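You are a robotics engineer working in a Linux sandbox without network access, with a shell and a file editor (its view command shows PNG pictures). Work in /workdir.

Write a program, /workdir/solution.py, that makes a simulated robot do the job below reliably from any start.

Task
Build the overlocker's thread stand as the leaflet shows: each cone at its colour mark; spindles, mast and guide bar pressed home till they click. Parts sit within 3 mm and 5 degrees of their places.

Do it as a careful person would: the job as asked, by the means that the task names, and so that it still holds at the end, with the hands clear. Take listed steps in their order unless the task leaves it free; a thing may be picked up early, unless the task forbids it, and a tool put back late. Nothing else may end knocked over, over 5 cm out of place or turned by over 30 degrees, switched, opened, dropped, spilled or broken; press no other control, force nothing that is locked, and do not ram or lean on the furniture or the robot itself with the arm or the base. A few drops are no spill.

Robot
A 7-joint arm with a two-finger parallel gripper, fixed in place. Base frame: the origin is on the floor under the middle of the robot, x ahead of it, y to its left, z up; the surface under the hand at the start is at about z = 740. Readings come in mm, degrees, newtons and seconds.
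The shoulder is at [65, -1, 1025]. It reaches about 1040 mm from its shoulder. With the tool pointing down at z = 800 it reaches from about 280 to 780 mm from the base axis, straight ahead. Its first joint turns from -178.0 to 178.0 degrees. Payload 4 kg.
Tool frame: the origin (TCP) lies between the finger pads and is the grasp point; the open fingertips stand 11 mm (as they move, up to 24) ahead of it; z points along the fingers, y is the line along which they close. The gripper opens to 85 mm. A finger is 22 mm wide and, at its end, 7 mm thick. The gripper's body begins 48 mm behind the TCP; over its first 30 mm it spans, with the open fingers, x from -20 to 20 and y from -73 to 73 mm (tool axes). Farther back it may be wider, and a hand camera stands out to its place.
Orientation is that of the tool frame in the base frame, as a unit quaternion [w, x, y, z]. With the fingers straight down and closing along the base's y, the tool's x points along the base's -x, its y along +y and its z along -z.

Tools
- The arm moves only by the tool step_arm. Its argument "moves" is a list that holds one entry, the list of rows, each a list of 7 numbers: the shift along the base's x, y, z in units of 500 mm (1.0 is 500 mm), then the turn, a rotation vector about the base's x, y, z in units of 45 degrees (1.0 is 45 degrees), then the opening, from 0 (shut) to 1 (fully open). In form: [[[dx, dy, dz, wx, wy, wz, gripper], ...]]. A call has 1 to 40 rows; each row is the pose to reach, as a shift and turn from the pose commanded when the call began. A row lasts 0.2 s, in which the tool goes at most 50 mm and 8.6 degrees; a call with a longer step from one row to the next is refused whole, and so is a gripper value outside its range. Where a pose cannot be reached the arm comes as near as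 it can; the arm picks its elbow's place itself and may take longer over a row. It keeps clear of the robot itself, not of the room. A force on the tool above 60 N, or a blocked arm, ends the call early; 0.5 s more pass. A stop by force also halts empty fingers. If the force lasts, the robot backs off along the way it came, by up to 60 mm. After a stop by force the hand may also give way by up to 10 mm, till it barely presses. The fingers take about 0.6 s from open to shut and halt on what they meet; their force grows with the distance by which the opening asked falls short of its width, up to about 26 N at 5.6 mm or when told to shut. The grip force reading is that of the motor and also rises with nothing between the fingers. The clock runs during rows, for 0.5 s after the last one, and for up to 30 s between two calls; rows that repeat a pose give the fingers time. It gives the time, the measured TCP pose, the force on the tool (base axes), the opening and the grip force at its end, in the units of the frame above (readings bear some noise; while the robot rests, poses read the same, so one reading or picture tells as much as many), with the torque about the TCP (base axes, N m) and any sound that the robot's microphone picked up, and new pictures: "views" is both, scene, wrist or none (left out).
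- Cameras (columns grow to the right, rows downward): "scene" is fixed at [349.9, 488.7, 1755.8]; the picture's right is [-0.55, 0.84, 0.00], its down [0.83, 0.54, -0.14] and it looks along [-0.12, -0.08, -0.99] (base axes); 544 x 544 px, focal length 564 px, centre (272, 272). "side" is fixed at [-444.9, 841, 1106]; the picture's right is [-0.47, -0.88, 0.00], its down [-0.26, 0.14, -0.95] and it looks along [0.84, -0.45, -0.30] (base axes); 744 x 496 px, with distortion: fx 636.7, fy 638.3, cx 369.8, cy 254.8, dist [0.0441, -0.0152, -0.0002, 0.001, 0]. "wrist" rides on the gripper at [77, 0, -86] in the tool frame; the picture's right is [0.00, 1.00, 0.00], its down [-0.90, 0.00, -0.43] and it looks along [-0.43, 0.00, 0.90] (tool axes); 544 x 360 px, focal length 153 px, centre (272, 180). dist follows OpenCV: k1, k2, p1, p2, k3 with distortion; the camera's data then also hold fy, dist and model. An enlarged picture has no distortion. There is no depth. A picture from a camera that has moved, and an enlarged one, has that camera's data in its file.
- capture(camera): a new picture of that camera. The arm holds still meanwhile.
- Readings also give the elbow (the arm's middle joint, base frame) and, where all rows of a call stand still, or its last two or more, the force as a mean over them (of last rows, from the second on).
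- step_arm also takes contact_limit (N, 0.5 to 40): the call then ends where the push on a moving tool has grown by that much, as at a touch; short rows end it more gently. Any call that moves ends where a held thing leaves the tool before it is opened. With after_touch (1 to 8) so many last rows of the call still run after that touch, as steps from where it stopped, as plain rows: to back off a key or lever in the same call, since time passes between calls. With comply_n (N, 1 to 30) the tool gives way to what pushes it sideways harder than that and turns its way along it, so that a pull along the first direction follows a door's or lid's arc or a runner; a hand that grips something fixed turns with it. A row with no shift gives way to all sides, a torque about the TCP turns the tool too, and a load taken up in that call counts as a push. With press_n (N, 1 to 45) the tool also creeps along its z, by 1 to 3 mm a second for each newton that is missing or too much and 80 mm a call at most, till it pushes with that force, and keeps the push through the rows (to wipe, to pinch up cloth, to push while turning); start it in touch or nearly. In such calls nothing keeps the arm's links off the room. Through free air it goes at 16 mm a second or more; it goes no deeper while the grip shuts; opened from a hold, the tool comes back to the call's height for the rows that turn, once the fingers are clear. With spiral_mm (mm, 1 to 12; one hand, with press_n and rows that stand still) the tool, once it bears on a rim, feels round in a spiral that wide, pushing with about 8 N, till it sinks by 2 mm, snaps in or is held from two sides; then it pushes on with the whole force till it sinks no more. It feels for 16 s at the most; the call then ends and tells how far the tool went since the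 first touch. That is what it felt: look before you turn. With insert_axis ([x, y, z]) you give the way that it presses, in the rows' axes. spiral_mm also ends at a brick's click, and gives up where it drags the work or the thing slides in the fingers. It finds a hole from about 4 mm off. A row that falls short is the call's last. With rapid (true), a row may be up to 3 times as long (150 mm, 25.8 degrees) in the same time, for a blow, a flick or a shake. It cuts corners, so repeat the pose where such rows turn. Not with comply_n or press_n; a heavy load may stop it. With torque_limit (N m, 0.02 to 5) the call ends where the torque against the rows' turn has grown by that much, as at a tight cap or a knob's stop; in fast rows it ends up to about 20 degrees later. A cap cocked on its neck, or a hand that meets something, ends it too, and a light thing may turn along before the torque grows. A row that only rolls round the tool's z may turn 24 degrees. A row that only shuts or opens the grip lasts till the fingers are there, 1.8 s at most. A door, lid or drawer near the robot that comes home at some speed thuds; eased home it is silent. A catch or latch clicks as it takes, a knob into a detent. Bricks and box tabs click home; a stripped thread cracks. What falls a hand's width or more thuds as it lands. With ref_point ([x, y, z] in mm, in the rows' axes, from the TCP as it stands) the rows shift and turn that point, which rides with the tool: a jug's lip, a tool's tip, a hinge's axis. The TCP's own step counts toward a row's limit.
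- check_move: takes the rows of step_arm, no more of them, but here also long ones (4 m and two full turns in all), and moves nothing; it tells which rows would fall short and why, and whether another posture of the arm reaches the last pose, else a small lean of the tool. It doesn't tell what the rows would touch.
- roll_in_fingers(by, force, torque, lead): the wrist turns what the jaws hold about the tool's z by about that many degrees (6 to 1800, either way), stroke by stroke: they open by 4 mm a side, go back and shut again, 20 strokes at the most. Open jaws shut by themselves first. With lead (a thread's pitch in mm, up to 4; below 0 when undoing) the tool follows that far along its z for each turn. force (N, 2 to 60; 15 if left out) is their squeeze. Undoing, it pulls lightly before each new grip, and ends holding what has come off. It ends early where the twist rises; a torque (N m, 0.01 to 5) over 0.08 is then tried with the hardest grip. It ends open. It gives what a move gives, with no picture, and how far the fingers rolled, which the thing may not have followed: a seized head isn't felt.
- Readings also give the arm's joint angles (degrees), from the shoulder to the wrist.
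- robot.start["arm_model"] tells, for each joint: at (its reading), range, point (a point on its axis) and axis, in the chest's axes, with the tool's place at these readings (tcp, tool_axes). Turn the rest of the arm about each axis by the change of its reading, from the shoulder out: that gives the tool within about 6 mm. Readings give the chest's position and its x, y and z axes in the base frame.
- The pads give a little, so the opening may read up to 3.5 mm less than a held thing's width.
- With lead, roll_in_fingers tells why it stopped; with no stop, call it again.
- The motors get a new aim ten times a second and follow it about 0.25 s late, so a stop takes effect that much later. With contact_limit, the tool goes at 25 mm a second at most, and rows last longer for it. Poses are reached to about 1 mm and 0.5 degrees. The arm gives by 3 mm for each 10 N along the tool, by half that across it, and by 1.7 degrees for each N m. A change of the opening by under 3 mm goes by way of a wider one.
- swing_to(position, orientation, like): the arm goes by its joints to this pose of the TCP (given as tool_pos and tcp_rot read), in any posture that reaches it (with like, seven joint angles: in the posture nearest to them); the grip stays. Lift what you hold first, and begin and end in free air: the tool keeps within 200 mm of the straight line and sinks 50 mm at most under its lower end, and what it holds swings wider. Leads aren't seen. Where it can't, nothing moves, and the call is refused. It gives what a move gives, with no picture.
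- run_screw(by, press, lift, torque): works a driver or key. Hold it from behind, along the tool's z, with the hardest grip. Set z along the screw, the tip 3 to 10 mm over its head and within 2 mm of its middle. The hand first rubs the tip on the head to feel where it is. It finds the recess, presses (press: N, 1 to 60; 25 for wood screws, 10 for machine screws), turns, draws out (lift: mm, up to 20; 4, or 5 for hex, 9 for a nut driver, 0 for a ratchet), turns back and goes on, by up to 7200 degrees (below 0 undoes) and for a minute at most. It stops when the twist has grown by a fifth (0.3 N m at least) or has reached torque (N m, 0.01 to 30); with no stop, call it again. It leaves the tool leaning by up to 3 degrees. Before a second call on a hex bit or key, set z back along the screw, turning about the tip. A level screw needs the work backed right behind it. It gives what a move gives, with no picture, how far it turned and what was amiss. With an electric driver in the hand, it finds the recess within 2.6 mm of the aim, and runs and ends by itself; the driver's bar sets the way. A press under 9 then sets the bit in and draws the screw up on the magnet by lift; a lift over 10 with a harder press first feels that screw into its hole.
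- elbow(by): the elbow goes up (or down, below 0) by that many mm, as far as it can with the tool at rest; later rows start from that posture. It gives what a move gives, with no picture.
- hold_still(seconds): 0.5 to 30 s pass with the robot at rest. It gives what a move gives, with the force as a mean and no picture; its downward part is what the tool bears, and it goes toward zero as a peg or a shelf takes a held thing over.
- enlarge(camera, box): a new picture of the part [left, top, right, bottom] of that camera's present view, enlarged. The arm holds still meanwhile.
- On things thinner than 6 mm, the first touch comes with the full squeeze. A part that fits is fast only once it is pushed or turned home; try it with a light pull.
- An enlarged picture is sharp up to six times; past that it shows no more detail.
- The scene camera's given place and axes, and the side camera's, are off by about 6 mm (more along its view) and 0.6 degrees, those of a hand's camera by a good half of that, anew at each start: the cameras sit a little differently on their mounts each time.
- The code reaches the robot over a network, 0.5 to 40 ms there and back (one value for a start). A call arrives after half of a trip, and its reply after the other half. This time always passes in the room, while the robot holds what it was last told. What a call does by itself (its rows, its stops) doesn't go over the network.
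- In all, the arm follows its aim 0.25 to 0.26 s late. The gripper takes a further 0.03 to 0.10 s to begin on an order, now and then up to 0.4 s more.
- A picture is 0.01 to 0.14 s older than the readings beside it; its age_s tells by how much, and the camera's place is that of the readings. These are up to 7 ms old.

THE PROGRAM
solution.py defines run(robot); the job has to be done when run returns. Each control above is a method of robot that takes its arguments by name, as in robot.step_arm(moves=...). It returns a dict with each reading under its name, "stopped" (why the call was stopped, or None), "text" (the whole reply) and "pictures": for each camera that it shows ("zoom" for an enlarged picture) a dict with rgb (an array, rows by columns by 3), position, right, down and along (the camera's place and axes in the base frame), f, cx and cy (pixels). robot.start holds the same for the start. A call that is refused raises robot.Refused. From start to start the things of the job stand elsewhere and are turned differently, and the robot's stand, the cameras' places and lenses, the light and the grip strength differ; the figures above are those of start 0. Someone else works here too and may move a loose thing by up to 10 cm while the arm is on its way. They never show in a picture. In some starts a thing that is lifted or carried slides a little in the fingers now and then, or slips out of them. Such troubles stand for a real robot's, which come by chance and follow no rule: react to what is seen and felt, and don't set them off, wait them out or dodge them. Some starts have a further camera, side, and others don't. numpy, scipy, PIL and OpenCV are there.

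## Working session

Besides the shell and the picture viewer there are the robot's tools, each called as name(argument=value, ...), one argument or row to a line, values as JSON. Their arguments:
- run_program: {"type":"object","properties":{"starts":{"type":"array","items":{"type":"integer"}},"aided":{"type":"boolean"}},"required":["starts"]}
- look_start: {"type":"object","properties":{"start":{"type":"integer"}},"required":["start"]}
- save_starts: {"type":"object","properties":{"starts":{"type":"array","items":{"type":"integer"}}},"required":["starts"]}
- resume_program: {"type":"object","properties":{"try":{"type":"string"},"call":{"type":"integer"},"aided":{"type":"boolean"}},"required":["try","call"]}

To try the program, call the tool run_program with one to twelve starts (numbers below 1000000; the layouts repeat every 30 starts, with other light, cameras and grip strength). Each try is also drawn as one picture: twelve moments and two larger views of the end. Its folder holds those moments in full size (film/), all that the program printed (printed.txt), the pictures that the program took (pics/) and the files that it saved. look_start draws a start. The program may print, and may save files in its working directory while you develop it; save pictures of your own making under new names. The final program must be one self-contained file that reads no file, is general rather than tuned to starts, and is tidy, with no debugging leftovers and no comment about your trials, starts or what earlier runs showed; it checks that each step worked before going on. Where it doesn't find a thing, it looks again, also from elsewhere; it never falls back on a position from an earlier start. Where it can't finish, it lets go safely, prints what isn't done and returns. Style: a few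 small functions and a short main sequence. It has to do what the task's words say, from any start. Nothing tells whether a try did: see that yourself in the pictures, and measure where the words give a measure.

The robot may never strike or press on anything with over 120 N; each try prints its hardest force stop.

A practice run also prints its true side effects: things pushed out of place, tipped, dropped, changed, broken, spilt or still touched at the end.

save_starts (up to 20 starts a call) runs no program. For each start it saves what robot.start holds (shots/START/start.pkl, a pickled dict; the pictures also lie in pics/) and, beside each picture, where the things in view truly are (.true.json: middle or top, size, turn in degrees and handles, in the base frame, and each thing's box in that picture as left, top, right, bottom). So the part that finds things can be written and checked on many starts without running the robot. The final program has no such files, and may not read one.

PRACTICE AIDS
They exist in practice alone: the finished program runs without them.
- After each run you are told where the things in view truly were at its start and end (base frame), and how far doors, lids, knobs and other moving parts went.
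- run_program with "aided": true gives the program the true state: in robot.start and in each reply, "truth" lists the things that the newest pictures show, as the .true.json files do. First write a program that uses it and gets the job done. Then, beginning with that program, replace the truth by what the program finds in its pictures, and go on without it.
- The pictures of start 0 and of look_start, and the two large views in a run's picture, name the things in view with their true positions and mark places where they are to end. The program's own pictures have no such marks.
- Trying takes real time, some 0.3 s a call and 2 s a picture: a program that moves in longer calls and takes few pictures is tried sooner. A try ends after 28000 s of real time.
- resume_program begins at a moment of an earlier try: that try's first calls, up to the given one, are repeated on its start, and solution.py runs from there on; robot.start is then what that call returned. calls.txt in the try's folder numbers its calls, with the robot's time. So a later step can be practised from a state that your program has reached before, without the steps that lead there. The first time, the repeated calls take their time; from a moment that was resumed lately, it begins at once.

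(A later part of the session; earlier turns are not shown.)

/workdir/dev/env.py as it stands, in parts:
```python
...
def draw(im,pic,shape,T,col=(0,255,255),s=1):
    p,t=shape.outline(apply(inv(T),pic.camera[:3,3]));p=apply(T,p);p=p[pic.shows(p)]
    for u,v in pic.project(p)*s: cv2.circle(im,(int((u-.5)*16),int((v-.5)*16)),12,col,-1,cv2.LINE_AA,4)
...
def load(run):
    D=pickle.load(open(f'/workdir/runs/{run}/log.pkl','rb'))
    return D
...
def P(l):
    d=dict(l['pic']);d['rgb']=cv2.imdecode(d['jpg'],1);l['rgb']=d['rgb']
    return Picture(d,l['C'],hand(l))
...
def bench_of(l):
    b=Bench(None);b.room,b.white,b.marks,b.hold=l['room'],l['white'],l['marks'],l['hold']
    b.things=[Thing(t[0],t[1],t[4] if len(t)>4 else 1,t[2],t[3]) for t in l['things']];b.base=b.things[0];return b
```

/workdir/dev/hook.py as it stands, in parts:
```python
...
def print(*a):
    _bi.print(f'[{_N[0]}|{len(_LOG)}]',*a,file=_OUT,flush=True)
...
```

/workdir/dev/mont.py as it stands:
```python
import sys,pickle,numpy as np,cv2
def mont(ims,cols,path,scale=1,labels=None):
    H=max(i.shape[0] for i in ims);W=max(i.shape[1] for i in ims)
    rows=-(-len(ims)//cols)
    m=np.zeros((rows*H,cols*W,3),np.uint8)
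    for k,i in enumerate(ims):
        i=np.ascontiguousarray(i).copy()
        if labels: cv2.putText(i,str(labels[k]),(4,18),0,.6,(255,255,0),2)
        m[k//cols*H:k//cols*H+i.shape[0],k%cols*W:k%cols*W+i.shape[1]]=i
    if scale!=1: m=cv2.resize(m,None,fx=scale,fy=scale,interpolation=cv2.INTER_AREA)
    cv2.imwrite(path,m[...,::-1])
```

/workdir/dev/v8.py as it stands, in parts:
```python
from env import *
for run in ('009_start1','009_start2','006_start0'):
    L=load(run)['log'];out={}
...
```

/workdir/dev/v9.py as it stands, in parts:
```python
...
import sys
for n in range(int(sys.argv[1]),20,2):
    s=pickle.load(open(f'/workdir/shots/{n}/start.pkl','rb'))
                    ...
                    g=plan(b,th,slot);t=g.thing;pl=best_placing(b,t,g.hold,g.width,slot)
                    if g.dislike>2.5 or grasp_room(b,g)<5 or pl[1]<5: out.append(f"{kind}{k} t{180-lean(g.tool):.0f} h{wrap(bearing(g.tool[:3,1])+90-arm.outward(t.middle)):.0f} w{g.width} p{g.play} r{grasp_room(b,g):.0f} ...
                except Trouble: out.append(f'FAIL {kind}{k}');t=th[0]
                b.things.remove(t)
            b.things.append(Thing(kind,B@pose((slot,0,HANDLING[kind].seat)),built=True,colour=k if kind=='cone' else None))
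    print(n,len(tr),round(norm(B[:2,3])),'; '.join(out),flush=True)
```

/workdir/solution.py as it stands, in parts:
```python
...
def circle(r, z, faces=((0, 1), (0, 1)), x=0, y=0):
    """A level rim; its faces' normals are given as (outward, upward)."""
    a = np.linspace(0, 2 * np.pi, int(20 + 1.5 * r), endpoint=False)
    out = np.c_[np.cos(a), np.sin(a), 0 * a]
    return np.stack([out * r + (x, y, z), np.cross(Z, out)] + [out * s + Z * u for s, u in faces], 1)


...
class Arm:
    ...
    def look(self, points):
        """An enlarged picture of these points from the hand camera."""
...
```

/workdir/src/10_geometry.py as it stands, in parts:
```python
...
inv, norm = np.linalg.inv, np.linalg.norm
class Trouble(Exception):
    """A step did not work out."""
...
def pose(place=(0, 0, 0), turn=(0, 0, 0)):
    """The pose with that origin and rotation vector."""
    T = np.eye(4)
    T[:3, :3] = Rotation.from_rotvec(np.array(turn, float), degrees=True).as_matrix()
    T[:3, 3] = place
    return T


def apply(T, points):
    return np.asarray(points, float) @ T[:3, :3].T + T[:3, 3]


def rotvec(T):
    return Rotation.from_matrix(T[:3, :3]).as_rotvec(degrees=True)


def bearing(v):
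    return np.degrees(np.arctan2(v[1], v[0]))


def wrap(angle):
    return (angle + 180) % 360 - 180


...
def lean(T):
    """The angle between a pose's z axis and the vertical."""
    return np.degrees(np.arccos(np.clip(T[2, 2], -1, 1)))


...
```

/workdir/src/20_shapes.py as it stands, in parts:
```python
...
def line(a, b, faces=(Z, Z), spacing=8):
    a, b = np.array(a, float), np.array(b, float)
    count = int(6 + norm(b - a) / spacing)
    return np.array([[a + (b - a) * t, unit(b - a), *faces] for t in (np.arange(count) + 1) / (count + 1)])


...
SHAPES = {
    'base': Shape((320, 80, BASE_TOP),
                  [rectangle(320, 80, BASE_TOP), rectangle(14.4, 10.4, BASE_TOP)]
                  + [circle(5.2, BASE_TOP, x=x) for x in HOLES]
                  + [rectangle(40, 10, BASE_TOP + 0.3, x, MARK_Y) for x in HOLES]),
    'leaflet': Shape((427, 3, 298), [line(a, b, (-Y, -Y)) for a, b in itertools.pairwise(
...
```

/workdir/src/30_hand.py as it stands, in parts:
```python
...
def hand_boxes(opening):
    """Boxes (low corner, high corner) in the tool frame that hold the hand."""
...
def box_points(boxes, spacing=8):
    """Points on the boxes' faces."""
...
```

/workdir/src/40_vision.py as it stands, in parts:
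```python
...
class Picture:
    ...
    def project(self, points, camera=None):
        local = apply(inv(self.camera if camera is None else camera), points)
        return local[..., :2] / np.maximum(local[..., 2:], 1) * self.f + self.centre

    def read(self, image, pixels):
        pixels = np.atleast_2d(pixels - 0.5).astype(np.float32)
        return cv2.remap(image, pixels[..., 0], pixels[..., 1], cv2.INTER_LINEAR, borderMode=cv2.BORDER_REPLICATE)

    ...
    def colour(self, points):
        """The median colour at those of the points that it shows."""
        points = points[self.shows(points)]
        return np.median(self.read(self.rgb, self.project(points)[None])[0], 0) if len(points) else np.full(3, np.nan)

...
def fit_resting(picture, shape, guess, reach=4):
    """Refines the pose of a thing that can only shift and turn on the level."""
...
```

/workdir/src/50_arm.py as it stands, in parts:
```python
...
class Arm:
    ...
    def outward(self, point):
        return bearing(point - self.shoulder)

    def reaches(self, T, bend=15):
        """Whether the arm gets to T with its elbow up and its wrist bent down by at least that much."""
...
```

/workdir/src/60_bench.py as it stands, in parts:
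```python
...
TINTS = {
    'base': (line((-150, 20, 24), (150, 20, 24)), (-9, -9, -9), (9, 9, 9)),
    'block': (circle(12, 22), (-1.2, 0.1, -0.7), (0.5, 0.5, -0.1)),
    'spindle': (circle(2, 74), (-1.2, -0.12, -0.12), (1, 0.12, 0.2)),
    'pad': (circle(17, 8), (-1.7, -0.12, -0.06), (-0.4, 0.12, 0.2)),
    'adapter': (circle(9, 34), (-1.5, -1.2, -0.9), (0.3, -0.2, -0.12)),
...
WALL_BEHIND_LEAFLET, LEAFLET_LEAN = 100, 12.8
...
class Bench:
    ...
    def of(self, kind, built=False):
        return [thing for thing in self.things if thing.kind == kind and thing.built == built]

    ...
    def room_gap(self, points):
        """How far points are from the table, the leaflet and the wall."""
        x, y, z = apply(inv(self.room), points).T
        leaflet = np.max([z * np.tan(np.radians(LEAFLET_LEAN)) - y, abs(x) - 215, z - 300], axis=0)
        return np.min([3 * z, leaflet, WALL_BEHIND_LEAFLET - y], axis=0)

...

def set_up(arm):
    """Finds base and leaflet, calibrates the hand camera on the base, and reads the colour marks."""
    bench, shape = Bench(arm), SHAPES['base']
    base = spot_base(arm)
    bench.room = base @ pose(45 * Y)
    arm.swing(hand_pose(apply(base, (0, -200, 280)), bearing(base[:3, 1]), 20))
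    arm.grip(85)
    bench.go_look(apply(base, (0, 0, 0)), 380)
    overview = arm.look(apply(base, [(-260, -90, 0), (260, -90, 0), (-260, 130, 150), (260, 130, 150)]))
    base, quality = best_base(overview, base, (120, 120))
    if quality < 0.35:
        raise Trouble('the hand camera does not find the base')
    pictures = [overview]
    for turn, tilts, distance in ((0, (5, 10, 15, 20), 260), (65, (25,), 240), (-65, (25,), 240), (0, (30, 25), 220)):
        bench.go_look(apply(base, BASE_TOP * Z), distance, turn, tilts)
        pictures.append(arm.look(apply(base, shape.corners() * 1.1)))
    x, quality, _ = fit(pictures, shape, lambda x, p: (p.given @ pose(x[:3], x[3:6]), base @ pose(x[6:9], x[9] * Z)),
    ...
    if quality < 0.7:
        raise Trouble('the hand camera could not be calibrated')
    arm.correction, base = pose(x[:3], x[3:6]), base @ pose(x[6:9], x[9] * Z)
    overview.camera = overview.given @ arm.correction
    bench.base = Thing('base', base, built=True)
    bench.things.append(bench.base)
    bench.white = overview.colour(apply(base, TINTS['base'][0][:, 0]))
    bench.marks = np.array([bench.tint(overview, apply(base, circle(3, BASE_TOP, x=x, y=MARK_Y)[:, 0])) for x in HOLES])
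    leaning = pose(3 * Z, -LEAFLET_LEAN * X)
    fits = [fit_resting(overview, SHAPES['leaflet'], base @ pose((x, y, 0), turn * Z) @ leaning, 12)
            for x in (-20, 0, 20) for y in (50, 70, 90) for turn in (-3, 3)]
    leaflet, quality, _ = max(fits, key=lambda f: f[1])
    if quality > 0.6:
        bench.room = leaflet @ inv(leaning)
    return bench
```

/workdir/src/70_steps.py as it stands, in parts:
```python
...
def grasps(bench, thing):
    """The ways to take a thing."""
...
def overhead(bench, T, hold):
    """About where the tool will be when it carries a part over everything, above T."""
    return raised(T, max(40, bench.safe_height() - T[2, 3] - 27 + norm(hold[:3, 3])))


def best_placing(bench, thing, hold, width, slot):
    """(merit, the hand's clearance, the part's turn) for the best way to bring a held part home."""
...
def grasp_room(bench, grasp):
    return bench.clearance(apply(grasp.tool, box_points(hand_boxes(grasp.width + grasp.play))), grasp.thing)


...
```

```bash
cd /workdir/dev; python3 - <<'E'
s=open('v9.py').read()
s=s.replace("except Trouble: out.append(f'FAIL {kind}{k}');t=th[0]","""except Trouble:
                    t=th[0];loc=lambda t:apply(inv(B),t.middle)[:2].round()
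                    near=[(o.kind,loc(o)) for o in b.things if o is not t and norm((o.middle-t.middle)[:2])<140]
                    gs=[g for g in grasps(b,t) if arm.reaches(g.tool) and arm.reaches(overhead(b,g.tool,g.hold))]
                    g=max(gs,key=lambda g:grasp_room(b,g)) if gs else None
                    pts=g and apply(g.tool,box_points(hand_boxes(g.width+g.play)))
                    out.append(f'FAIL {kind}{k} at {loc(t)} R{norm((t.middle-arm.shoulder)[:2]):.0f} out{arm.outward(t.middle)-bearing(B[:3,1]):.0f} near {near} n={len(gs)} '+(f't{180-lean(g.tool):.0f} h{wrap(bearing(g.tool[:3,1])+90-arm.outward(t.middle)):.0f} r{grasp_room(b,g):.1f} room{b.room_gap(pts).min():.1f} pl{best_placing(b,t,g.hold,g.width,slot)[1]:.1f}' if g else ''))""")
s=s.replace("range(int(sys.argv[1]),20,2)","[2,9,10,12,14,15,17,18,19][int(sys.argv[1])::2]").replace("if g.dislike>2.5 or","if 0 and g.dislike>2.5 or 0 and").replace("or pl[1]<5","")
open('v10.py','w').write(s)
E
(python3 v10.py 0 > /tmp/p0.txt & python3 v10.py 1 > /tmp/p1.txt; wait); cat /tmp/p0.txt /tmp/p1.txt | sort -n | sed 's/array//g'
```

```text
2 16 732 FAIL pad3 at [-286.   83.] R873 out34 near [('cone', ([-300.,  -33.]))] n=20 t35 h-15 r-5.8 room-2.3 pl9.3
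9 16 633 FAIL cone1 at [-226.   87.] R782 out32 near [('cone', ([-241.,  -14.])), ('spindle', ([-124.,    0.])), ('pad', ([-124.,    0.])), ('adapter', ([-124.,    0.])), ('cone', ([-124.,    0.]))] n=190 t50 h-60 r-2.3 room0.8 pl15.6
10 16 718 FAIL pad3 at [-315.   78.] R885 out33 near [('cone', ([-319.,  -27.])), ('cone', ([-231.,   -4.]))] n=24 t35 h0 r-14.4 room10.8 pl4.4
12 16 632 FAIL adapter3 at [250. 109.] R696 out-9 near [('cone', ([247.,  21.]))] n=152 t50 h75 r-8.7 room7.6 pl3.8
14 16 676 FAIL pad3 at [-290.  123.] R864 out29 near [('cone', ([-291.,   14.])), ('cone', ([-207.,   21.]))] n=30 t35 h-15 r-15.3 room-6.4 pl9.3
15 16 625 FAIL cone2 at [-251.  100.] R787 out32 near [] n=168 t50 h-60 r-0.9 room-0.9 pl38.4
17 16 628 FAIL adapter3 at [296. 145.] R714 out-7 near [] n=140 t40 h45 r-9.3 room-9.3 pl4.7
18 16 741 FAIL pad3 at [-276.   90.] R876 out31 near [] n=20 t40 h-30 r-1.4 room-1.4 pl-1.1
19 16 638 FAIL adapter3 at [-298.  114.] R829 out32 near [('cone', ([-316.,   -8.]))] n=46 t30 h-15 r-0.0 room-0.0 pl9.0
```

```bash
cd /workdir; cat > dev/e2.py <<'E'
def build(bench):
    bench.arm.look(circle(50,740)[:,0]+bench.base.middle*(1,1,0))
    print([(t.kind[:2],t.colour,round(float(t.quality),2)) for t in bench.things])
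E
cat src/*.py dev/e2.py dev/hook.py > solution.py
```

```text
(no output)
```

run_program(
  starts=[9,12,14,15,17,18,19,10],
  aided=true,
)

```text
start 9: the program ran to its end; ended at 77 s after 24 calls; force stops 0; side effects: none; picture: runs/010_start9/film.png
truly, at the start (base frame, mm): thread stand base middle [318.0, 547.0, 752.0], turned -44.0 degrees; felt pad middle [-20.0, 607.0, 744.0], turned 151.0 degrees; cone adapter middle [192.0, 543.0, 757.0], turned -47.0 degrees; yellow thread cone middle [456.0, 327.0, 794.0], turned -41.0 degrees; felt pad middle [26.0, 524.0, 744.0], turned 58.0 degrees; cone adapter middle [221.0, 484.0, 757.0], turned 125.0 degrees; red thread cone middle [216.0, 766.0, 794.0], turned -147.0 degrees; felt pad middle [51.0, 672.0, 744.0], turned 138.0 degrees; cone adapter middle [295.0, 453.0, 757.0], turned 143.0 degrees; black thread cone middle [135.0, 704.0, 794.0], turned -92.0 degrees; felt pad middle [107.0, 622.0, 744.0], turned 135.0 degrees; cone adapter middle [332.0, 376.0, 757.0], turned -92.0 degrees; white thread cone middle [497.0, 393.0, 794.0], turned 118.0 degrees; spindle middle [344.0, 258.0, 781.0], turned 135.0 degrees; spindle middle [378.0, 292.0, 781.0], turned 135.0 degrees; spindle middle [378.0, 224.0, 781.0], turned 135.0 degrees
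truly, at the end (base frame, mm): thread stand base middle [318.0, 547.0, 752.0], turned -44.0 degrees; felt pad middle [-20.0, 607.0, 744.0], turned 151.0 degrees; cone adapter middle [192.0, 543.0, 757.0], turned -47.0 degrees; yellow thread cone middle [456.0, 327.0, 794.0], turned -41.0 degrees; felt pad middle [26.0, 524.0, 744.0], turned 58.0 degrees; cone adapter middle [221.0, 484.0, 757.0], turned 125.0 degrees; red thread cone middle [216.0, 766.0, 794.0], turned -147.0 degrees; felt pad middle [51.0, 672.0, 744.0], turned 138.0 degrees; cone adapter middle [295.0, 453.0, 757.0], turned 143.0 degrees; black thread cone middle [135.0, 704.0, 794.0], turned -92.0 degrees; felt pad middle [107.0, 622.0, 744.0], turned 135.0 degrees; cone adapter middle [332.0, 376.0, 757.0], turned -92.0 degrees; white thread cone middle [497.0, 393.0, 794.0], turned 118.0 degrees; spindle middle [344.0, 258.0, 781.0], turned 135.0 degrees; spindle middle [378.0, 292.0, 781.0], turned 135.0 degrees; spindle middle [378.0, 224.0, 781.0], turned 135.0 degrees

start 12: the program ran to its end; ended at 77 s after 24 calls; force stops 0; side effects: none; picture: runs/010_start12/film.png
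truly, at the start (base frame, mm): thread stand base middle [385.0, 501.0, 752.0], turned -47.0 degrees; felt pad middle [9.0, 601.0, 744.0], turned -54.0 degrees; cone adapter middle [200.0, 509.0, 757.0], turned -175.0 degrees; yellow thread cone middle [482.0, 301.0, 794.0], turned 49.0 degrees; felt pad middle [80.0, 522.0, 744.0], turned -52.0 degrees; cone adapter middle [351.0, 361.0, 757.0], turned 170.0 degrees; red thread cone middle [123.0, 723.0, 794.0], turned 137.0 degrees; felt pad middle [79.0, 654.0, 744.0], turned 127.0 degrees; cone adapter middle [293.0, 426.0, 757.0], turned 107.0 degrees; black thread cone middle [168.0, 624.0, 794.0], turned 119.0 degrees; felt pad middle [219.0, 742.0, 744.0], turned 136.0 degrees; cone adapter middle [635.0, 392.0, 757.0], turned 62.0 degrees; white thread cone middle [569.0, 335.0, 794.0], turned -158.0 degrees; spindle middle [380.0, 223.0, 781.0], turned 135.0 degrees; spindle middle [414.0, 257.0, 781.0], turned 135.0 degrees; spindle middle [414.0, 189.0, 781.0], turned 135.0 degrees
truly, at the end (base frame, mm): thread stand base middle [385.0, 501.0, 752.0], turned -47.0 degrees; felt pad middle [9.0, 601.0, 744.0], turned -54.0 degrees; cone adapter middle [200.0, 509.0, 757.0], turned -175.0 degrees; yellow thread cone middle [482.0, 301.0, 794.0], turned 49.0 degrees; felt pad middle [80.0, 522.0, 744.0], turned -52.0 degrees; cone adapter middle [351.0, 361.0, 757.0], turned 170.0 degrees; red thread cone middle [123.0, 723.0, 794.0], turned 137.0 degrees; felt pad middle [79.0, 654.0, 744.0], turned 127.0 degrees; cone adapter middle [293.0, 426.0, 757.0], turned 107.0 degrees; black thread cone middle [168.0, 624.0, 794.0], turned 119.0 degrees; felt pad middle [219.0, 742.0, 744.0], turned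 136.0 degrees; cone adapter middle [635.0, 392.0, 757.0], turned 62.0 degrees; white thread cone middle [569.0, 335.0, 794.0], turned -158.0 degrees; spindle middle [380.0, 223.0, 781.0], turned 135.0 degrees; spindle middle [414.0, 257.0, 781.0], turned 135.0 degrees; spindle middle [414.0, 189.0, 781.0], turned 135.0 degrees

start 14: the program ran to its end; ended at 75 s after 24 calls; force stops 0; side effects: none; picture: runs/010_start14/film.png
truly, at the start (base frame, mm): thread stand base middle [391.0, 552.0, 752.0], turned -43.0 degrees; felt pad middle [54.0, 642.0, 744.0], turned 27.0 degrees; cone adapter middle [274.0, 530.0, 757.0], turned 141.0 degrees; yellow thread cone middle [548.0, 282.0, 794.0], turned 123.0 degrees; felt pad middle [146.0, 561.0, 744.0], turned 23.0 degrees; cone adapter middle [347.0, 280.0, 757.0], turned 41.0 degrees; red thread cone middle [188.0, 761.0, 794.0], turned 37.0 degrees; felt pad middle [263.0, 840.0, 744.0], turned 127.0 degrees; cone adapter middle [323.0, 484.0, 757.0], turned -72.0 degrees; black thread cone middle [254.0, 708.0, 794.0], turned 135.0 degrees; felt pad middle [137.0, 695.0, 744.0], turned -31.0 degrees; cone adapter middle [390.0, 218.0, 757.0], turned 100.0 degrees; white thread cone middle [657.0, 364.0, 794.0], turned 3.0 degrees; spindle middle [415.0, 258.0, 781.0], turned 135.0 degrees; spindle middle [449.0, 292.0, 781.0], turned 135.0 degrees; spindle middle [449.0, 224.0, 781.0], turned 135.0 degrees
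truly, at the end (base frame, mm): thread stand base middle [391.0, 552.0, 752.0], turned -43.0 degrees; felt pad middle [54.0, 642.0, 744.0], turned 27.0 degrees; cone adapter middle [274.0, 530.0, 757.0], turned 141.0 degrees; yellow thread cone middle [548.0, 282.0, 794.0], turned 123.0 degrees; felt pad middle [146.0, 561.0, 744.0], turned 23.0 degrees; cone adapter middle [347.0, 280.0, 757.0], turned 41.0 degrees; red thread cone middle [188.0, 761.0, 794.0], turned 37.0 degrees; felt pad middle [263.0, 840.0, 744.0], turned 127.0 degrees; cone adapter middle [323.0, 484.0, 757.0], turned -72.0 degrees; black thread cone middle [254.0, 708.0, 794.0], turned 135.0 degrees; felt pad middle [137.0, 695.0, 744.0], turned -31.0 degrees; cone adapter middle [390.0, 218.0, 757.0], turned 100.0 degrees; white thread cone middle [657.0, 364.0, 794.0], turned 3.0 degrees; spindle middle [415.0, 258.0, 781.0], turned 135.0 degrees; spindle middle [449.0, 292.0, 781.0], turned 135.0 degrees; spindle middle [449.0, 224.0, 781.0], turned 135.0 degrees

start 15: the program ran to its end; ended at 76 s after 24 calls; force stops 0; side effects: none; picture: runs/010_start15/film.png
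truly, at the start (base frame, mm): thread stand base middle [349.0, 518.0, 752.0], turned -45.0 degrees; felt pad middle [-1.0, 571.0, 744.0], turned 133.0 degrees; cone adapter middle [133.0, 585.0, 757.0], turned 109.0 degrees; yellow thread cone middle [521.0, 263.0, 794.0], turned 148.0 degrees; felt pad middle [88.0, 505.0, 744.0], turned -120.0 degrees; cone adapter middle [253.0, 463.0, 757.0], turned 147.0 degrees; red thread cone middle [132.0, 701.0, 794.0], turned 42.0 degrees; felt pad middle [190.0, 536.0, 744.0], turned -66.0 degrees; cone adapter middle [350.0, 363.0, 757.0], turned 153.0 degrees; black thread cone middle [242.0, 766.0, 794.0], turned -42.0 degrees; felt pad middle [65.0, 632.0, 744.0], turned -80.0 degrees; cone adapter middle [320.0, 221.0, 757.0], turned 31.0 degrees; white thread cone middle [621.0, 349.0, 794.0], turned 131.0 degrees; spindle middle [380.0, 223.0, 781.0], turned 135.0 degrees; spindle middle [414.0, 257.0, 781.0], turned 135.0 degrees; spindle middle [414.0, 189.0, 781.0], turned 135.0 degrees
truly, at the end (base frame, mm): thread stand base middle [349.0, 518.0, 752.0], turned -45.0 degrees; felt pad middle [-1.0, 571.0, 744.0], turned 133.0 degrees; cone adapter middle [133.0, 585.0, 757.0], turned 109.0 degrees; yellow thread cone middle [521.0, 263.0, 794.0], turned 148.0 degrees; felt pad middle [88.0, 505.0, 744.0], turned -120.0 degrees; cone adapter middle [253.0, 463.0, 757.0], turned 147.0 degrees; red thread cone middle [132.0, 701.0, 794.0], turned 42.0 degrees; felt pad middle [190.0, 536.0, 744.0], turned -66.0 degrees; cone adapter middle [350.0, 363.0, 757.0], turned 153.0 degrees; black thread cone middle [242.0, 766.0, 794.0], turned -42.0 degrees; felt pad middle [65.0, 632.0, 744.0], turned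 -80.0 degrees; cone adapter middle [320.0, 221.0, 757.0], turned 31.0 degrees; white thread cone middle [621.0, 349.0, 794.0], turned 131.0 degrees; spindle middle [380.0, 223.0, 781.0], turned 135.0 degrees; spindle middle [414.0, 257.0, 781.0], turned 135.0 degrees; spindle middle [414.0, 189.0, 781.0], turned 135.0 degrees

start 17: the program ran to its end; ended at 77 s after 24 calls; force stops 0; side effects: none; picture: runs/010_start17/film.png
truly, at the start (base frame, mm): thread stand base middle [333.0, 533.0, 752.0], turned -47.0 degrees; felt pad middle [-28.0, 622.0, 744.0], turned -150.0 degrees; cone adapter middle [214.0, 533.0, 757.0], turned -54.0 degrees; yellow thread cone middle [433.0, 314.0, 794.0], turned 173.0 degrees; felt pad middle [49.0, 553.0, 744.0], turned 88.0 degrees; cone adapter middle [317.0, 410.0, 757.0], turned -52.0 degrees; red thread cone middle [63.0, 718.0, 794.0], turned 159.0 degrees; felt pad middle [168.0, 727.0, 744.0], turned -138.0 degrees; cone adapter middle [641.0, 415.0, 757.0], turned -168.0 degrees; black thread cone middle [190.0, 815.0, 794.0], turned 142.0 degrees; felt pad middle [126.0, 640.0, 744.0], turned 113.0 degrees; cone adapter middle [375.0, 363.0, 757.0], turned -3.0 degrees; white thread cone middle [484.0, 384.0, 794.0], turned 118.0 degrees; spindle middle [344.0, 258.0, 781.0], turned 135.0 degrees; spindle middle [378.0, 292.0, 781.0], turned 135.0 degrees; spindle middle [378.0, 224.0, 781.0], turned 135.0 degrees
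truly, at the end (base frame, mm): thread stand base middle [333.0, 533.0, 752.0], turned -47.0 degrees; felt pad middle [-28.0, 622.0, 744.0], turned -150.0 degrees; cone adapter middle [214.0, 533.0, 757.0], turned -54.0 degrees; yellow thread cone middle [433.0, 314.0, 794.0], turned 173.0 degrees; felt pad middle [49.0, 553.0, 744.0], turned 88.0 degrees; cone adapter middle [317.0, 410.0, 757.0], turned -52.0 degrees; red thread cone middle [63.0, 718.0, 794.0], turned 159.0 degrees; felt pad middle [168.0, 727.0, 744.0], turned -138.0 degrees; cone adapter middle [641.0, 415.0, 757.0], turned -168.0 degrees; black thread cone middle [190.0, 815.0, 794.0], turned 142.0 degrees; felt pad middle [126.0, 640.0, 744.0], turned 113.0 degrees; cone adapter middle [375.0, 363.0, 757.0], turned -3.0 degrees; white thread cone middle [484.0, 384.0, 794.0], turned 118.0 degrees; spindle middle [344.0, 258.0, 781.0], turned 135.0 degrees; spindle middle [378.0, 292.0, 781.0], turned 135.0 degrees; spindle middle [378.0, 224.0, 781.0], turned 135.0 degrees

start 18: the program ran to its end; ended at 76 s after 24 calls; force stops 0; side effects: none; picture: runs/010_start18/film.png
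truly, at the start (base frame, mm): thread stand base middle [724.0, 156.0, 752.0], turned -92.0 degrees; felt pad middle [502.0, 370.0, 744.0], turned 157.0 degrees; cone adapter middle [634.0, 294.0, 757.0], turned 90.0 degrees; yellow thread cone middle [633.0, -141.0, 794.0], turned 44.0 degrees; felt pad middle [824.0, 429.0, 744.0], turned 115.0 degrees; cone adapter middle [625.0, 149.0, 757.0], turned 75.0 degrees; red thread cone middle [669.0, 468.0, 794.0], turned 98.0 degrees; felt pad middle [509.0, 502.0, 744.0], turned 142.0 degrees; cone adapter middle [630.0, -12.0, 757.0], turned 117.0 degrees; black thread cone middle [643.0, 372.0, 794.0], turned 81.0 degrees; felt pad middle [599.0, 448.0, 744.0], turned -91.0 degrees; cone adapter middle [813.0, -185.0, 757.0], turned 75.0 degrees; white thread cone middle [703.0, -63.0, 794.0], turned -91.0 degrees; spindle middle [526.0, -61.0, 781.0], turned 90.0 degrees; spindle middle [574.0, -61.0, 781.0], turned 90.0 degrees; spindle middle [526.0, -109.0, 781.0], turned 90.0 degrees
truly, at the end (base frame, mm): thread stand base middle [724.0, 156.0, 752.0], turned -92.0 degrees; felt pad middle [502.0, 370.0, 744.0], turned 157.0 degrees; cone adapter middle [634.0, 294.0, 757.0], turned 90.0 degrees; yellow thread cone middle [633.0, -141.0, 794.0], turned 44.0 degrees; felt pad middle [824.0, 429.0, 744.0], turned 115.0 degrees; cone adapter middle [625.0, 149.0, 757.0], turned 75.0 degrees; red thread cone middle [669.0, 468.0, 794.0], turned 98.0 degrees; felt pad middle [509.0, 502.0, 744.0], turned 142.0 degrees; cone adapter middle [630.0, -12.0, 757.0], turned 117.0 degrees; black thread cone middle [643.0, 372.0, 794.0], turned 81.0 degrees; felt pad middle [599.0, 448.0, 744.0], turned -91.0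 degrees; cone adapter middle [813.0, -185.0, 757.0], turned 75.0 degrees; white thread cone middle [703.0, -63.0, 794.0], turned -91.0 degrees; spindle middle [526.0, -61.0, 781.0], turned 90.0 degrees; spindle middle [574.0, -61.0, 781.0], turned 90.0 degrees; spindle middle [526.0, -109.0, 781.0], turned 90.0 degrees

start 19: the program ran to its end; ended at 74 s after 24 calls; force stops 0; side effects: none; picture: runs/010_start19/film.png
truly, at the start (base frame, mm): thread stand base middle [372.0, 518.0, 752.0], turned -45.0 degrees; felt pad middle [17.0, 600.0, 744.0], turned -109.0 degrees; cone adapter middle [242.0, 809.0, 757.0], turned -18.0 degrees; yellow thread cone middle [516.0, 260.0, 794.0], turned 158.0 degrees; felt pad middle [100.0, 500.0, 744.0], turned 138.0 degrees; cone adapter middle [455.0, 318.0, 757.0], turned -110.0 degrees; red thread cone middle [143.0, 736.0, 794.0], turned 33.0 degrees; felt pad middle [99.0, 657.0, 744.0], turned 149.0 degrees; cone adapter middle [347.0, 183.0, 757.0], turned 5.0 degrees; black thread cone middle [209.0, 668.0, 794.0], turned 142.0 degrees; felt pad middle [149.0, 567.0, 744.0], turned 161.0 degrees; cone adapter middle [295.0, 417.0, 757.0], turned 142.0 degrees; white thread cone middle [636.0, 400.0, 794.0], turned -84.0 degrees; spindle middle [380.0, 223.0, 781.0], turned 135.0 degrees; spindle middle [414.0, 257.0, 781.0], turned 135.0 degrees; spindle middle [414.0, 189.0, 781.0], turned 135.0 degrees
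truly, at the end (base frame, mm): thread stand base middle [372.0, 518.0, 752.0], turned -45.0 degrees; felt pad middle [17.0, 600.0, 744.0], turned -109.0 degrees; cone adapter middle [242.0, 809.0, 757.0], turned -18.0 degrees; yellow thread cone middle [516.0, 260.0, 794.0], turned 158.0 degrees; felt pad middle [100.0, 500.0, 744.0], turned 138.0 degrees; cone adapter middle [455.0, 318.0, 757.0], turned -110.0 degrees; red thread cone middle [143.0, 736.0, 794.0], turned 33.0 degrees; felt pad middle [99.0, 657.0, 744.0], turned 149.0 degrees; cone adapter middle [347.0, 183.0, 757.0], turned 5.0 degrees; black thread cone middle [209.0, 668.0, 794.0], turned 142.0 degrees; felt pad middle [149.0, 567.0, 744.0], turned 161.0 degrees; cone adapter middle [295.0, 417.0, 757.0], turned 142.0 degrees; white thread cone middle [636.0, 400.0, 794.0], turned -84.0 degrees; spindle middle [380.0, 223.0, 781.0], turned 135.0 degrees; spindle middle [414.0, 257.0, 781.0], turned 135.0 degrees; spindle middle [414.0, 189.0, 781.0], turned 135.0 degrees

start 10: the program ran to its end; ended at 77 s after 24 calls; force stops 0; side effects: none; picture: runs/010_start10/film.png
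truly, at the start (base frame, mm): thread stand base middle [430.0, 575.0, 752.0], turned -47.0 degrees; felt pad middle [78.0, 655.0, 744.0], turned -53.0 degrees; cone adapter middle [230.0, 634.0, 757.0], turned -87.0 degrees; yellow thread cone middle [628.0, 356.0, 794.0], turned -114.0 degrees; felt pad middle [165.0, 577.0, 744.0], turned -36.0 degrees; cone adapter middle [372.0, 503.0, 757.0], turned 144.0 degrees; red thread cone middle [193.0, 790.0, 794.0], turned 134.0 degrees; felt pad middle [135.0, 735.0, 744.0], turned 106.0 degrees; cone adapter middle [508.0, 374.0, 757.0], turned -120.0 degrees; black thread cone middle [270.0, 741.0, 794.0], turned -140.0 degrees; felt pad middle [272.0, 859.0, 744.0], turned 114.0 degrees; cone adapter middle [299.0, 588.0, 757.0], turned 31.0 degrees; white thread cone middle [592.0, 442.0, 794.0], turned 138.0 degrees; spindle middle [450.0, 293.0, 781.0], turned 135.0 degrees; spindle middle [484.0, 327.0, 781.0], turned 135.0 degrees; spindle middle [484.0, 260.0, 781.0], turned 135.0 degrees
truly, at the end (base frame, mm): thread stand base middle [430.0, 575.0, 752.0], turned -47.0 degrees; felt pad middle [78.0, 655.0, 744.0], turned -53.0 degrees; cone adapter middle [230.0, 634.0, 757.0], turned -87.0 degrees; yellow thread cone middle [628.0, 356.0, 794.0], turned -114.0 degrees; felt pad middle [165.0, 577.0, 744.0], turned -36.0 degrees; cone adapter middle [372.0, 503.0, 757.0], turned 144.0 degrees; red thread cone middle [193.0, 790.0, 794.0], turned 134.0 degrees; felt pad middle [135.0, 735.0, 744.0], turned 106.0 degrees; cone adapter middle [508.0, 374.0, 757.0], turned -120.0 degrees; black thread cone middle [270.0, 741.0, 794.0], turned -140.0 degrees; felt pad middle [272.0, 859.0, 744.0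], turned 114.0 degrees; cone adapter middle [299.0, 588.0, 757.0], turned 31.0 degrees; white thread cone middle [592.0, 442.0, 794.0], turned 138.0 degrees; spindle middle [450.0, 293.0, 781.0], turned 135.0 degrees; spindle middle [484.0, 327.0, 781.0], turned 135.0 degrees; spindle middle [484.0, 260.0, 781.0], turned 135.0 degrees
```

```bash
cd /workdir; for f in runs/010_*/out.txt; do echo $f; cat $f | tr -d "'" | sed 's/None, //g' | cut -c1-330; done
```

```text
runs/010_start10/out.txt
[13|5] [-4.5 78.9  0. ] [429.7  574.29 740.11]
[24|11] [(ba, 1.0), (ad, 1.02), (ad, 1.02), (sp, 1.0), (sp, 1.0), (sp, 1.0), (sp, 1.0), (ad, 1.0), (co, 0, 0.99), (co, 2, 0.99), (ad, 0.96), (co, 1, 0.93), (co, 3, 0.92), (ba, 0.87), (bl, 0.82), (ma, 0.92), (pa, 0.99), (pa, 0.87), (pa, 0.84), (pa, 0.79)]
runs/010_start12/out.txt
[13|5] [-11.7  68.7   0. ] [384.47 500.08 740.29]
[24|11] [(ba, 1.0), (ad, 1.0), (sp, 1.0), (sp, 1.0), (sp, 1.0), (sp, 1.0), (ad, 1.0), (ad, 0.99), (ad, 0.97), (co, 0, 0.95), (co, 2, 0.95), (co, 3, 0.91), (ba, 0.83), (bl, 0.77), (co, 1, 0.75), (ma, 0.85), (pa, 0.92), (pa, 0.91), (pa, 0.88), (pa, 0.85)]
runs/010_start14/out.txt
[13|5] [ 5.9 71.3  0. ] [390.15 551.9  740.36]
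[24|11] [(ba, 1.0), (ad, 1.05), (co, 1, 1.0), (ad, 1.0), (ad, 1.0), (ad, 1.0), (sp, 1.0), (sp, 1.0), (sp, 1.0), (sp, 1.0), (co, 2, 0.99), (co, 0, 0.96), (co, 3, 0.93), (ba, 0.88), (bl, 0.84), (ma, 0.7), (pa, 0.98), (pa, 0.95), (pa, 0.92), (pa, 0.79)]
runs/010_start15/out.txt
[13|5] [18.3 61.3  0. ] [349.08 518.37 739.71]
[24|11] [(ba, 1.0), (ad, 1.05), (ad, 1.02), (ad, 1.0), (sp, 1.0), (sp, 1.0), (sp, 1.0), (sp, 1.0), (ad, 0.99), (co, 0, 0.96), (co, 1, 0.95), (co, 2, 0.91), (co, 3, 0.9), (ba, 0.84), (bl, 0.78), (ma, 0.83), (pa, 0.96), (pa, 0.95), (pa, 0.84), (pa, 0.79)]
runs/010_start17/out.txt
[13|5] [35.5 65.4  0. ] [333.02 532.99 739.89]
[24|11] [(ba, 1.0), (ad, 1.02), (ad, 1.02), (ad, 1.0), (sp, 1.0), (sp, 1.0), (sp, 1.0), (sp, 1.0), (co, 3, 0.97), (ad, 0.96), (co, 2, 0.96), (co, 1, 0.94), (co, 0, 0.94), (ba, 0.9), (bl, 0.84), (ma, 0.81), (pa, 0.95), (pa, 0.89), (pa, 0.88), (pa, 0.85)]
runs/010_start18/out.txt
[13|5] [ 8.4 66.3  0. ] [723.58 156.59 739.88]
[24|11] [(ba, 1.0), (ad, 1.02), (ad, 1.0), (sp, 1.0), (sp, 1.0), (sp, 1.0), (sp, 1.0), (ad, 1.0), (ad, 0.99), (co, 2, 0.96), (co, 0, 0.91), (co, 3, 0.82), (bl, 0.77), (ba, 0.73), (co, 1, 0.66), (ma, 0.88), (pa, 0.94), (pa, 0.86), (pa, 0.85), (pa, 0.77)]
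runs/010_start19/out.txt
[13|5] [-21.1  44.9   0. ] [371.13 516.73 740.39]
[24|11] [(ba, 1.0), (ad, 1.05), (ad, 1.0), (ad, 1.0), (sp, 1.0), (sp, 1.0), (sp, 1.0), (sp, 1.0), (co, 1, 0.98), (ad, 0.98), (co, 0, 0.98), (co, 2, 0.97), (co, 3, 0.92), (ba, 0.86), (bl, 0.78), (ma, 0.73), (pa, 1.02), (pa, 0.99), (pa, 0.91), (pa, 0.78)]
runs/010_start9/out.txt
[13|5] [-8.3 32.5 -0.5] [318.22 547.4  740.53]
[24|11] [(ba, 1.0), (ad, 1.02), (ad, 1.02), (sp, 1.0), (sp, 1.0), (sp, 1.0), (sp, 1.0), (co, 0, 1.0), (ad, 0.97), (ad, 0.96), (co, 2, 0.94), (co, 3, 0.93), (bl, 0.79), (ba, 0.78), (ma, 0.72), (pa, 0.98), (pa, 0.97), (pa, 0.95), (pa, 0.84)]
```

```bash
cd /workdir/dev; cat > v1.py <<'E'
from env import *
ims=[];lab=[]
for n,ids in ((9,(0,5)),(19,(0,5)),(17,(0,9))):
    L=load(f'010_start{n}')['log'];b=bench_of(L[-1])
    for i in ids:
        l=L[i];l['C']=L[-1]['C'];p=P(l);im=l['rgb'].copy()
        draw(im,p,SHAPES['leaflet'],b.room@pose(3*Z,-LEAFLET_LEAN*X))
        for y,c in((100,(255,0,255)),(150,(255,255,0))):
            for u,v in p.project(apply(b.room,[(x,y,0) for x in range(-400,400,10) if abs(x)>215])): cv2.circle(im,(int(u),int(v)),1,c,-1)
        ims.append(im);lab.append(n)
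mont(ims,2,'/tmp/a.png',1.2,labels=lab)
E
python3 v1.py
```

```text
(no output)
```

View /tmp/a.png

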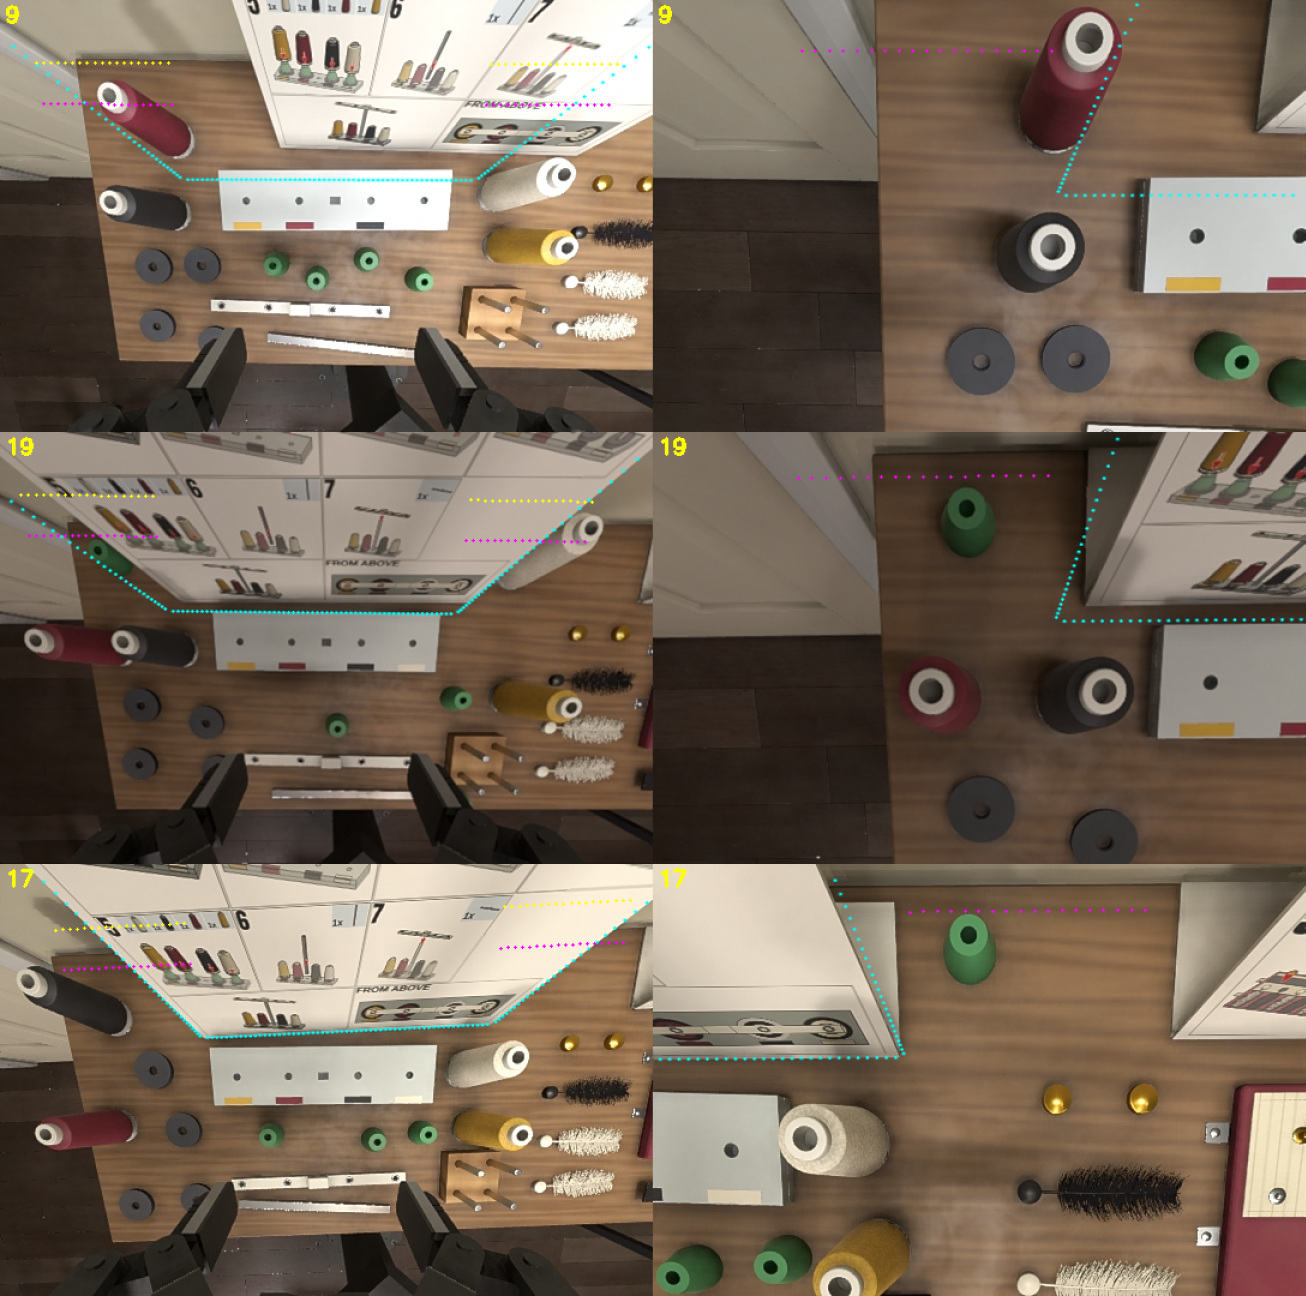

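```bash
cd /workdir; python3 - <<'E'
p='src/60_bench.py';s=open(p).read()
a=s.index("    leaning = pose(3 * Z");b=s.index("    return bench",a)
s=s[:a]+"    bench.room = find_leaflet(overview, base)\n"+s[b:]
s=s.replace("def set_up(arm):",'''def find_leaflet(picture, base):
    """The level pose at the middle of the leaflet's foot: paper just inside its outline, none outside."""
    leaning, shape = pose(2 * Z, -LEAFLET_LEAN * X), SHAPES['leaflet']
    rim = np.vstack([line((-210, 0, 0), (210, 0, 0))[:, 0], *(line((x, 0, 0), (x, 0, 90), spacing=3)[:, 0]
                                                              for x in (-213.5, 213.5))])
    inward = np.where(rim[:, 2:] > 0, -np.sign(rim[:, :1]) * X, Z)
    shifts = np.array(list(itertools.product(range(-240, 241, 3), range(42, 130, 2), [0])))
    red, green, blue = np.moveaxis(picture.rgb + 1, 2, 0)
    white = picture.colour(apply(base, TINTS['base'][0][:, 0]))
    paper = np.clip(np.minimum(green / white[1], blue / white[2]), 0.3, 0.85).astype(np.float32)
    scores = {}
    for turn in range(-8, 9, 2):
        room = base @ pose(turn=turn * Z)
        inner, outer = (picture.read(paper, picture.project(apply(room, apply(leaning, rim + side * inward)
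                                                                  + shifts[:, None]))) for side in (3, -4))
        contrast = (inner - outer).mean(1)
        scores[contrast.max()] = room @ pose(shifts[contrast.argmax()])
    print('  leaflet', max(scores))
    if max(scores) < 0.1:
        raise Trouble('the leaflet is not to be seen')
    return fit_resting(picture, shape, scores[max(scores)] @ leaning, 3)[0] @ inv(leaning)


def set_up(arm):''')
s=s.replace("[(-260, -90, 0), (260, -90, 0), (-260, 130, 150), (260, 130, 150)]","[(-260, -90, 0), (260, -90, 0), (-330, 130, 150), (330, 130, 150)]")
open(p,'w').write(s)
E
cd dev; cat > v1.py <<'E'
from env import *
ims=[];lab=[]
for run in [f'010_start{n}' for n in (9,10,12,14,15,17,18,19)]+['006_start0','009_start1','009_start2']:
    L=load(run)['log'];b=bench_of(L[10])
    l=L[0];l['C']=L[10]['C'];p=P(l);im=l['rgb'].copy();t=time.time()
    room=find_leaflet(p,b.base.place);E=inv(b.base.place)@room;blk=b.of('block')[0]
    print(run,E[:2,3],round(rotvec(E)[2],1),'block in room',apply(inv(room),blk.middle)[:2],round((rotvec(inv(room)@blk.place)[2]+45)%90-45,1),round(time.time()-t,1))
    draw(im,p,SHAPES['leaflet'],room@pose(2*Z,-LEAFLET_LEAN*X))
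    ims.append(im[:200]);lab.append(run[4:])
    if run[-2:] in('t9','19'):
        l=L[5];p=P(l);u=np.array([(700-653)/1.2,{'t9':180/1.2,'19':(637-432)/1.2}[run[-2:]]])
        d=p.camera[:3,:3]@np.r_[(u-p.centre)/p.f,1];o=p.camera[:3,3];print('   door foot',apply(inv(room),o-d*o[2]/d[2]))
        u=np.array([(950-653)/1.2,(453-432)/1.2]);d=p.camera[:3,:3]@np.r_[(u-p.centre)/p.f,1];print('   rear edge(19)',apply(inv(room),o-d*(o[2]-740)/d[2]))
mont(ims,3,'/tmp/a.png',1,labels=lab)
E
python3 v1.py
```

```text
  leaflet 0.32671055
010_start9 [134.73  70.39] -1.5 block in room [ 115.07 -234.07] 0.4 3.8
   door foot [-1063.87   109.45  -740.53]
   rear edge(19) [-437.79   70.48   -0.53]
  leaflet 0.35476175
010_start10 [-4.41 79.12] 1.8 block in room [ 239.73 -238.54] 0.1 3.0
  leaflet 0.339671
010_start12 [-25.13  61.69] 2.2 block in room [ 239.46 -238.46] -0.0 3.5
  leaflet 0.29446793
010_start14 [ 5.93 71.49] -3.2 block in room [ 250.26 -233.48] 1.0 3.1
  leaflet 0.32586417
010_start15 [18.42 61.46] -0.7 block in room [ 240.78 -218.31] 0.8 3.3
  leaflet 0.35431114
010_start17 [35.58 65.55] 2.0 block in room [ 187.51 -226.7 ] -0.1 3.1
  leaflet 0.2933896
010_start18 [ 7.77 66.35] 2.9 block in room [ 227.41 -242.7 ] -0.4 3.4
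  leaflet 0.30802593
010_start19 [-2.51 59.51] 0.4 block in room [ 241.02 -237.  ] -0.1 2.6
   door foot [-949.59  113.26 -740.39]
   rear edge(19) [-308.42  103.02   -0.39]
  leaflet 0.40410453
006_start0 [-0.1  83.64] -0.0 block in room [ 241.28 -236.61] 0.2 3.1
  leaflet 0.33267394
009_start1 [ 0.36 70.78] 0.4 block in room [ 239.98 -238.91] 0.1 3.0
  leaflet 0.31319737
009_start2 [-7.21 72.17] 3.8 block in room [ 240.14 -238.5 ] 0.0 2.7
```

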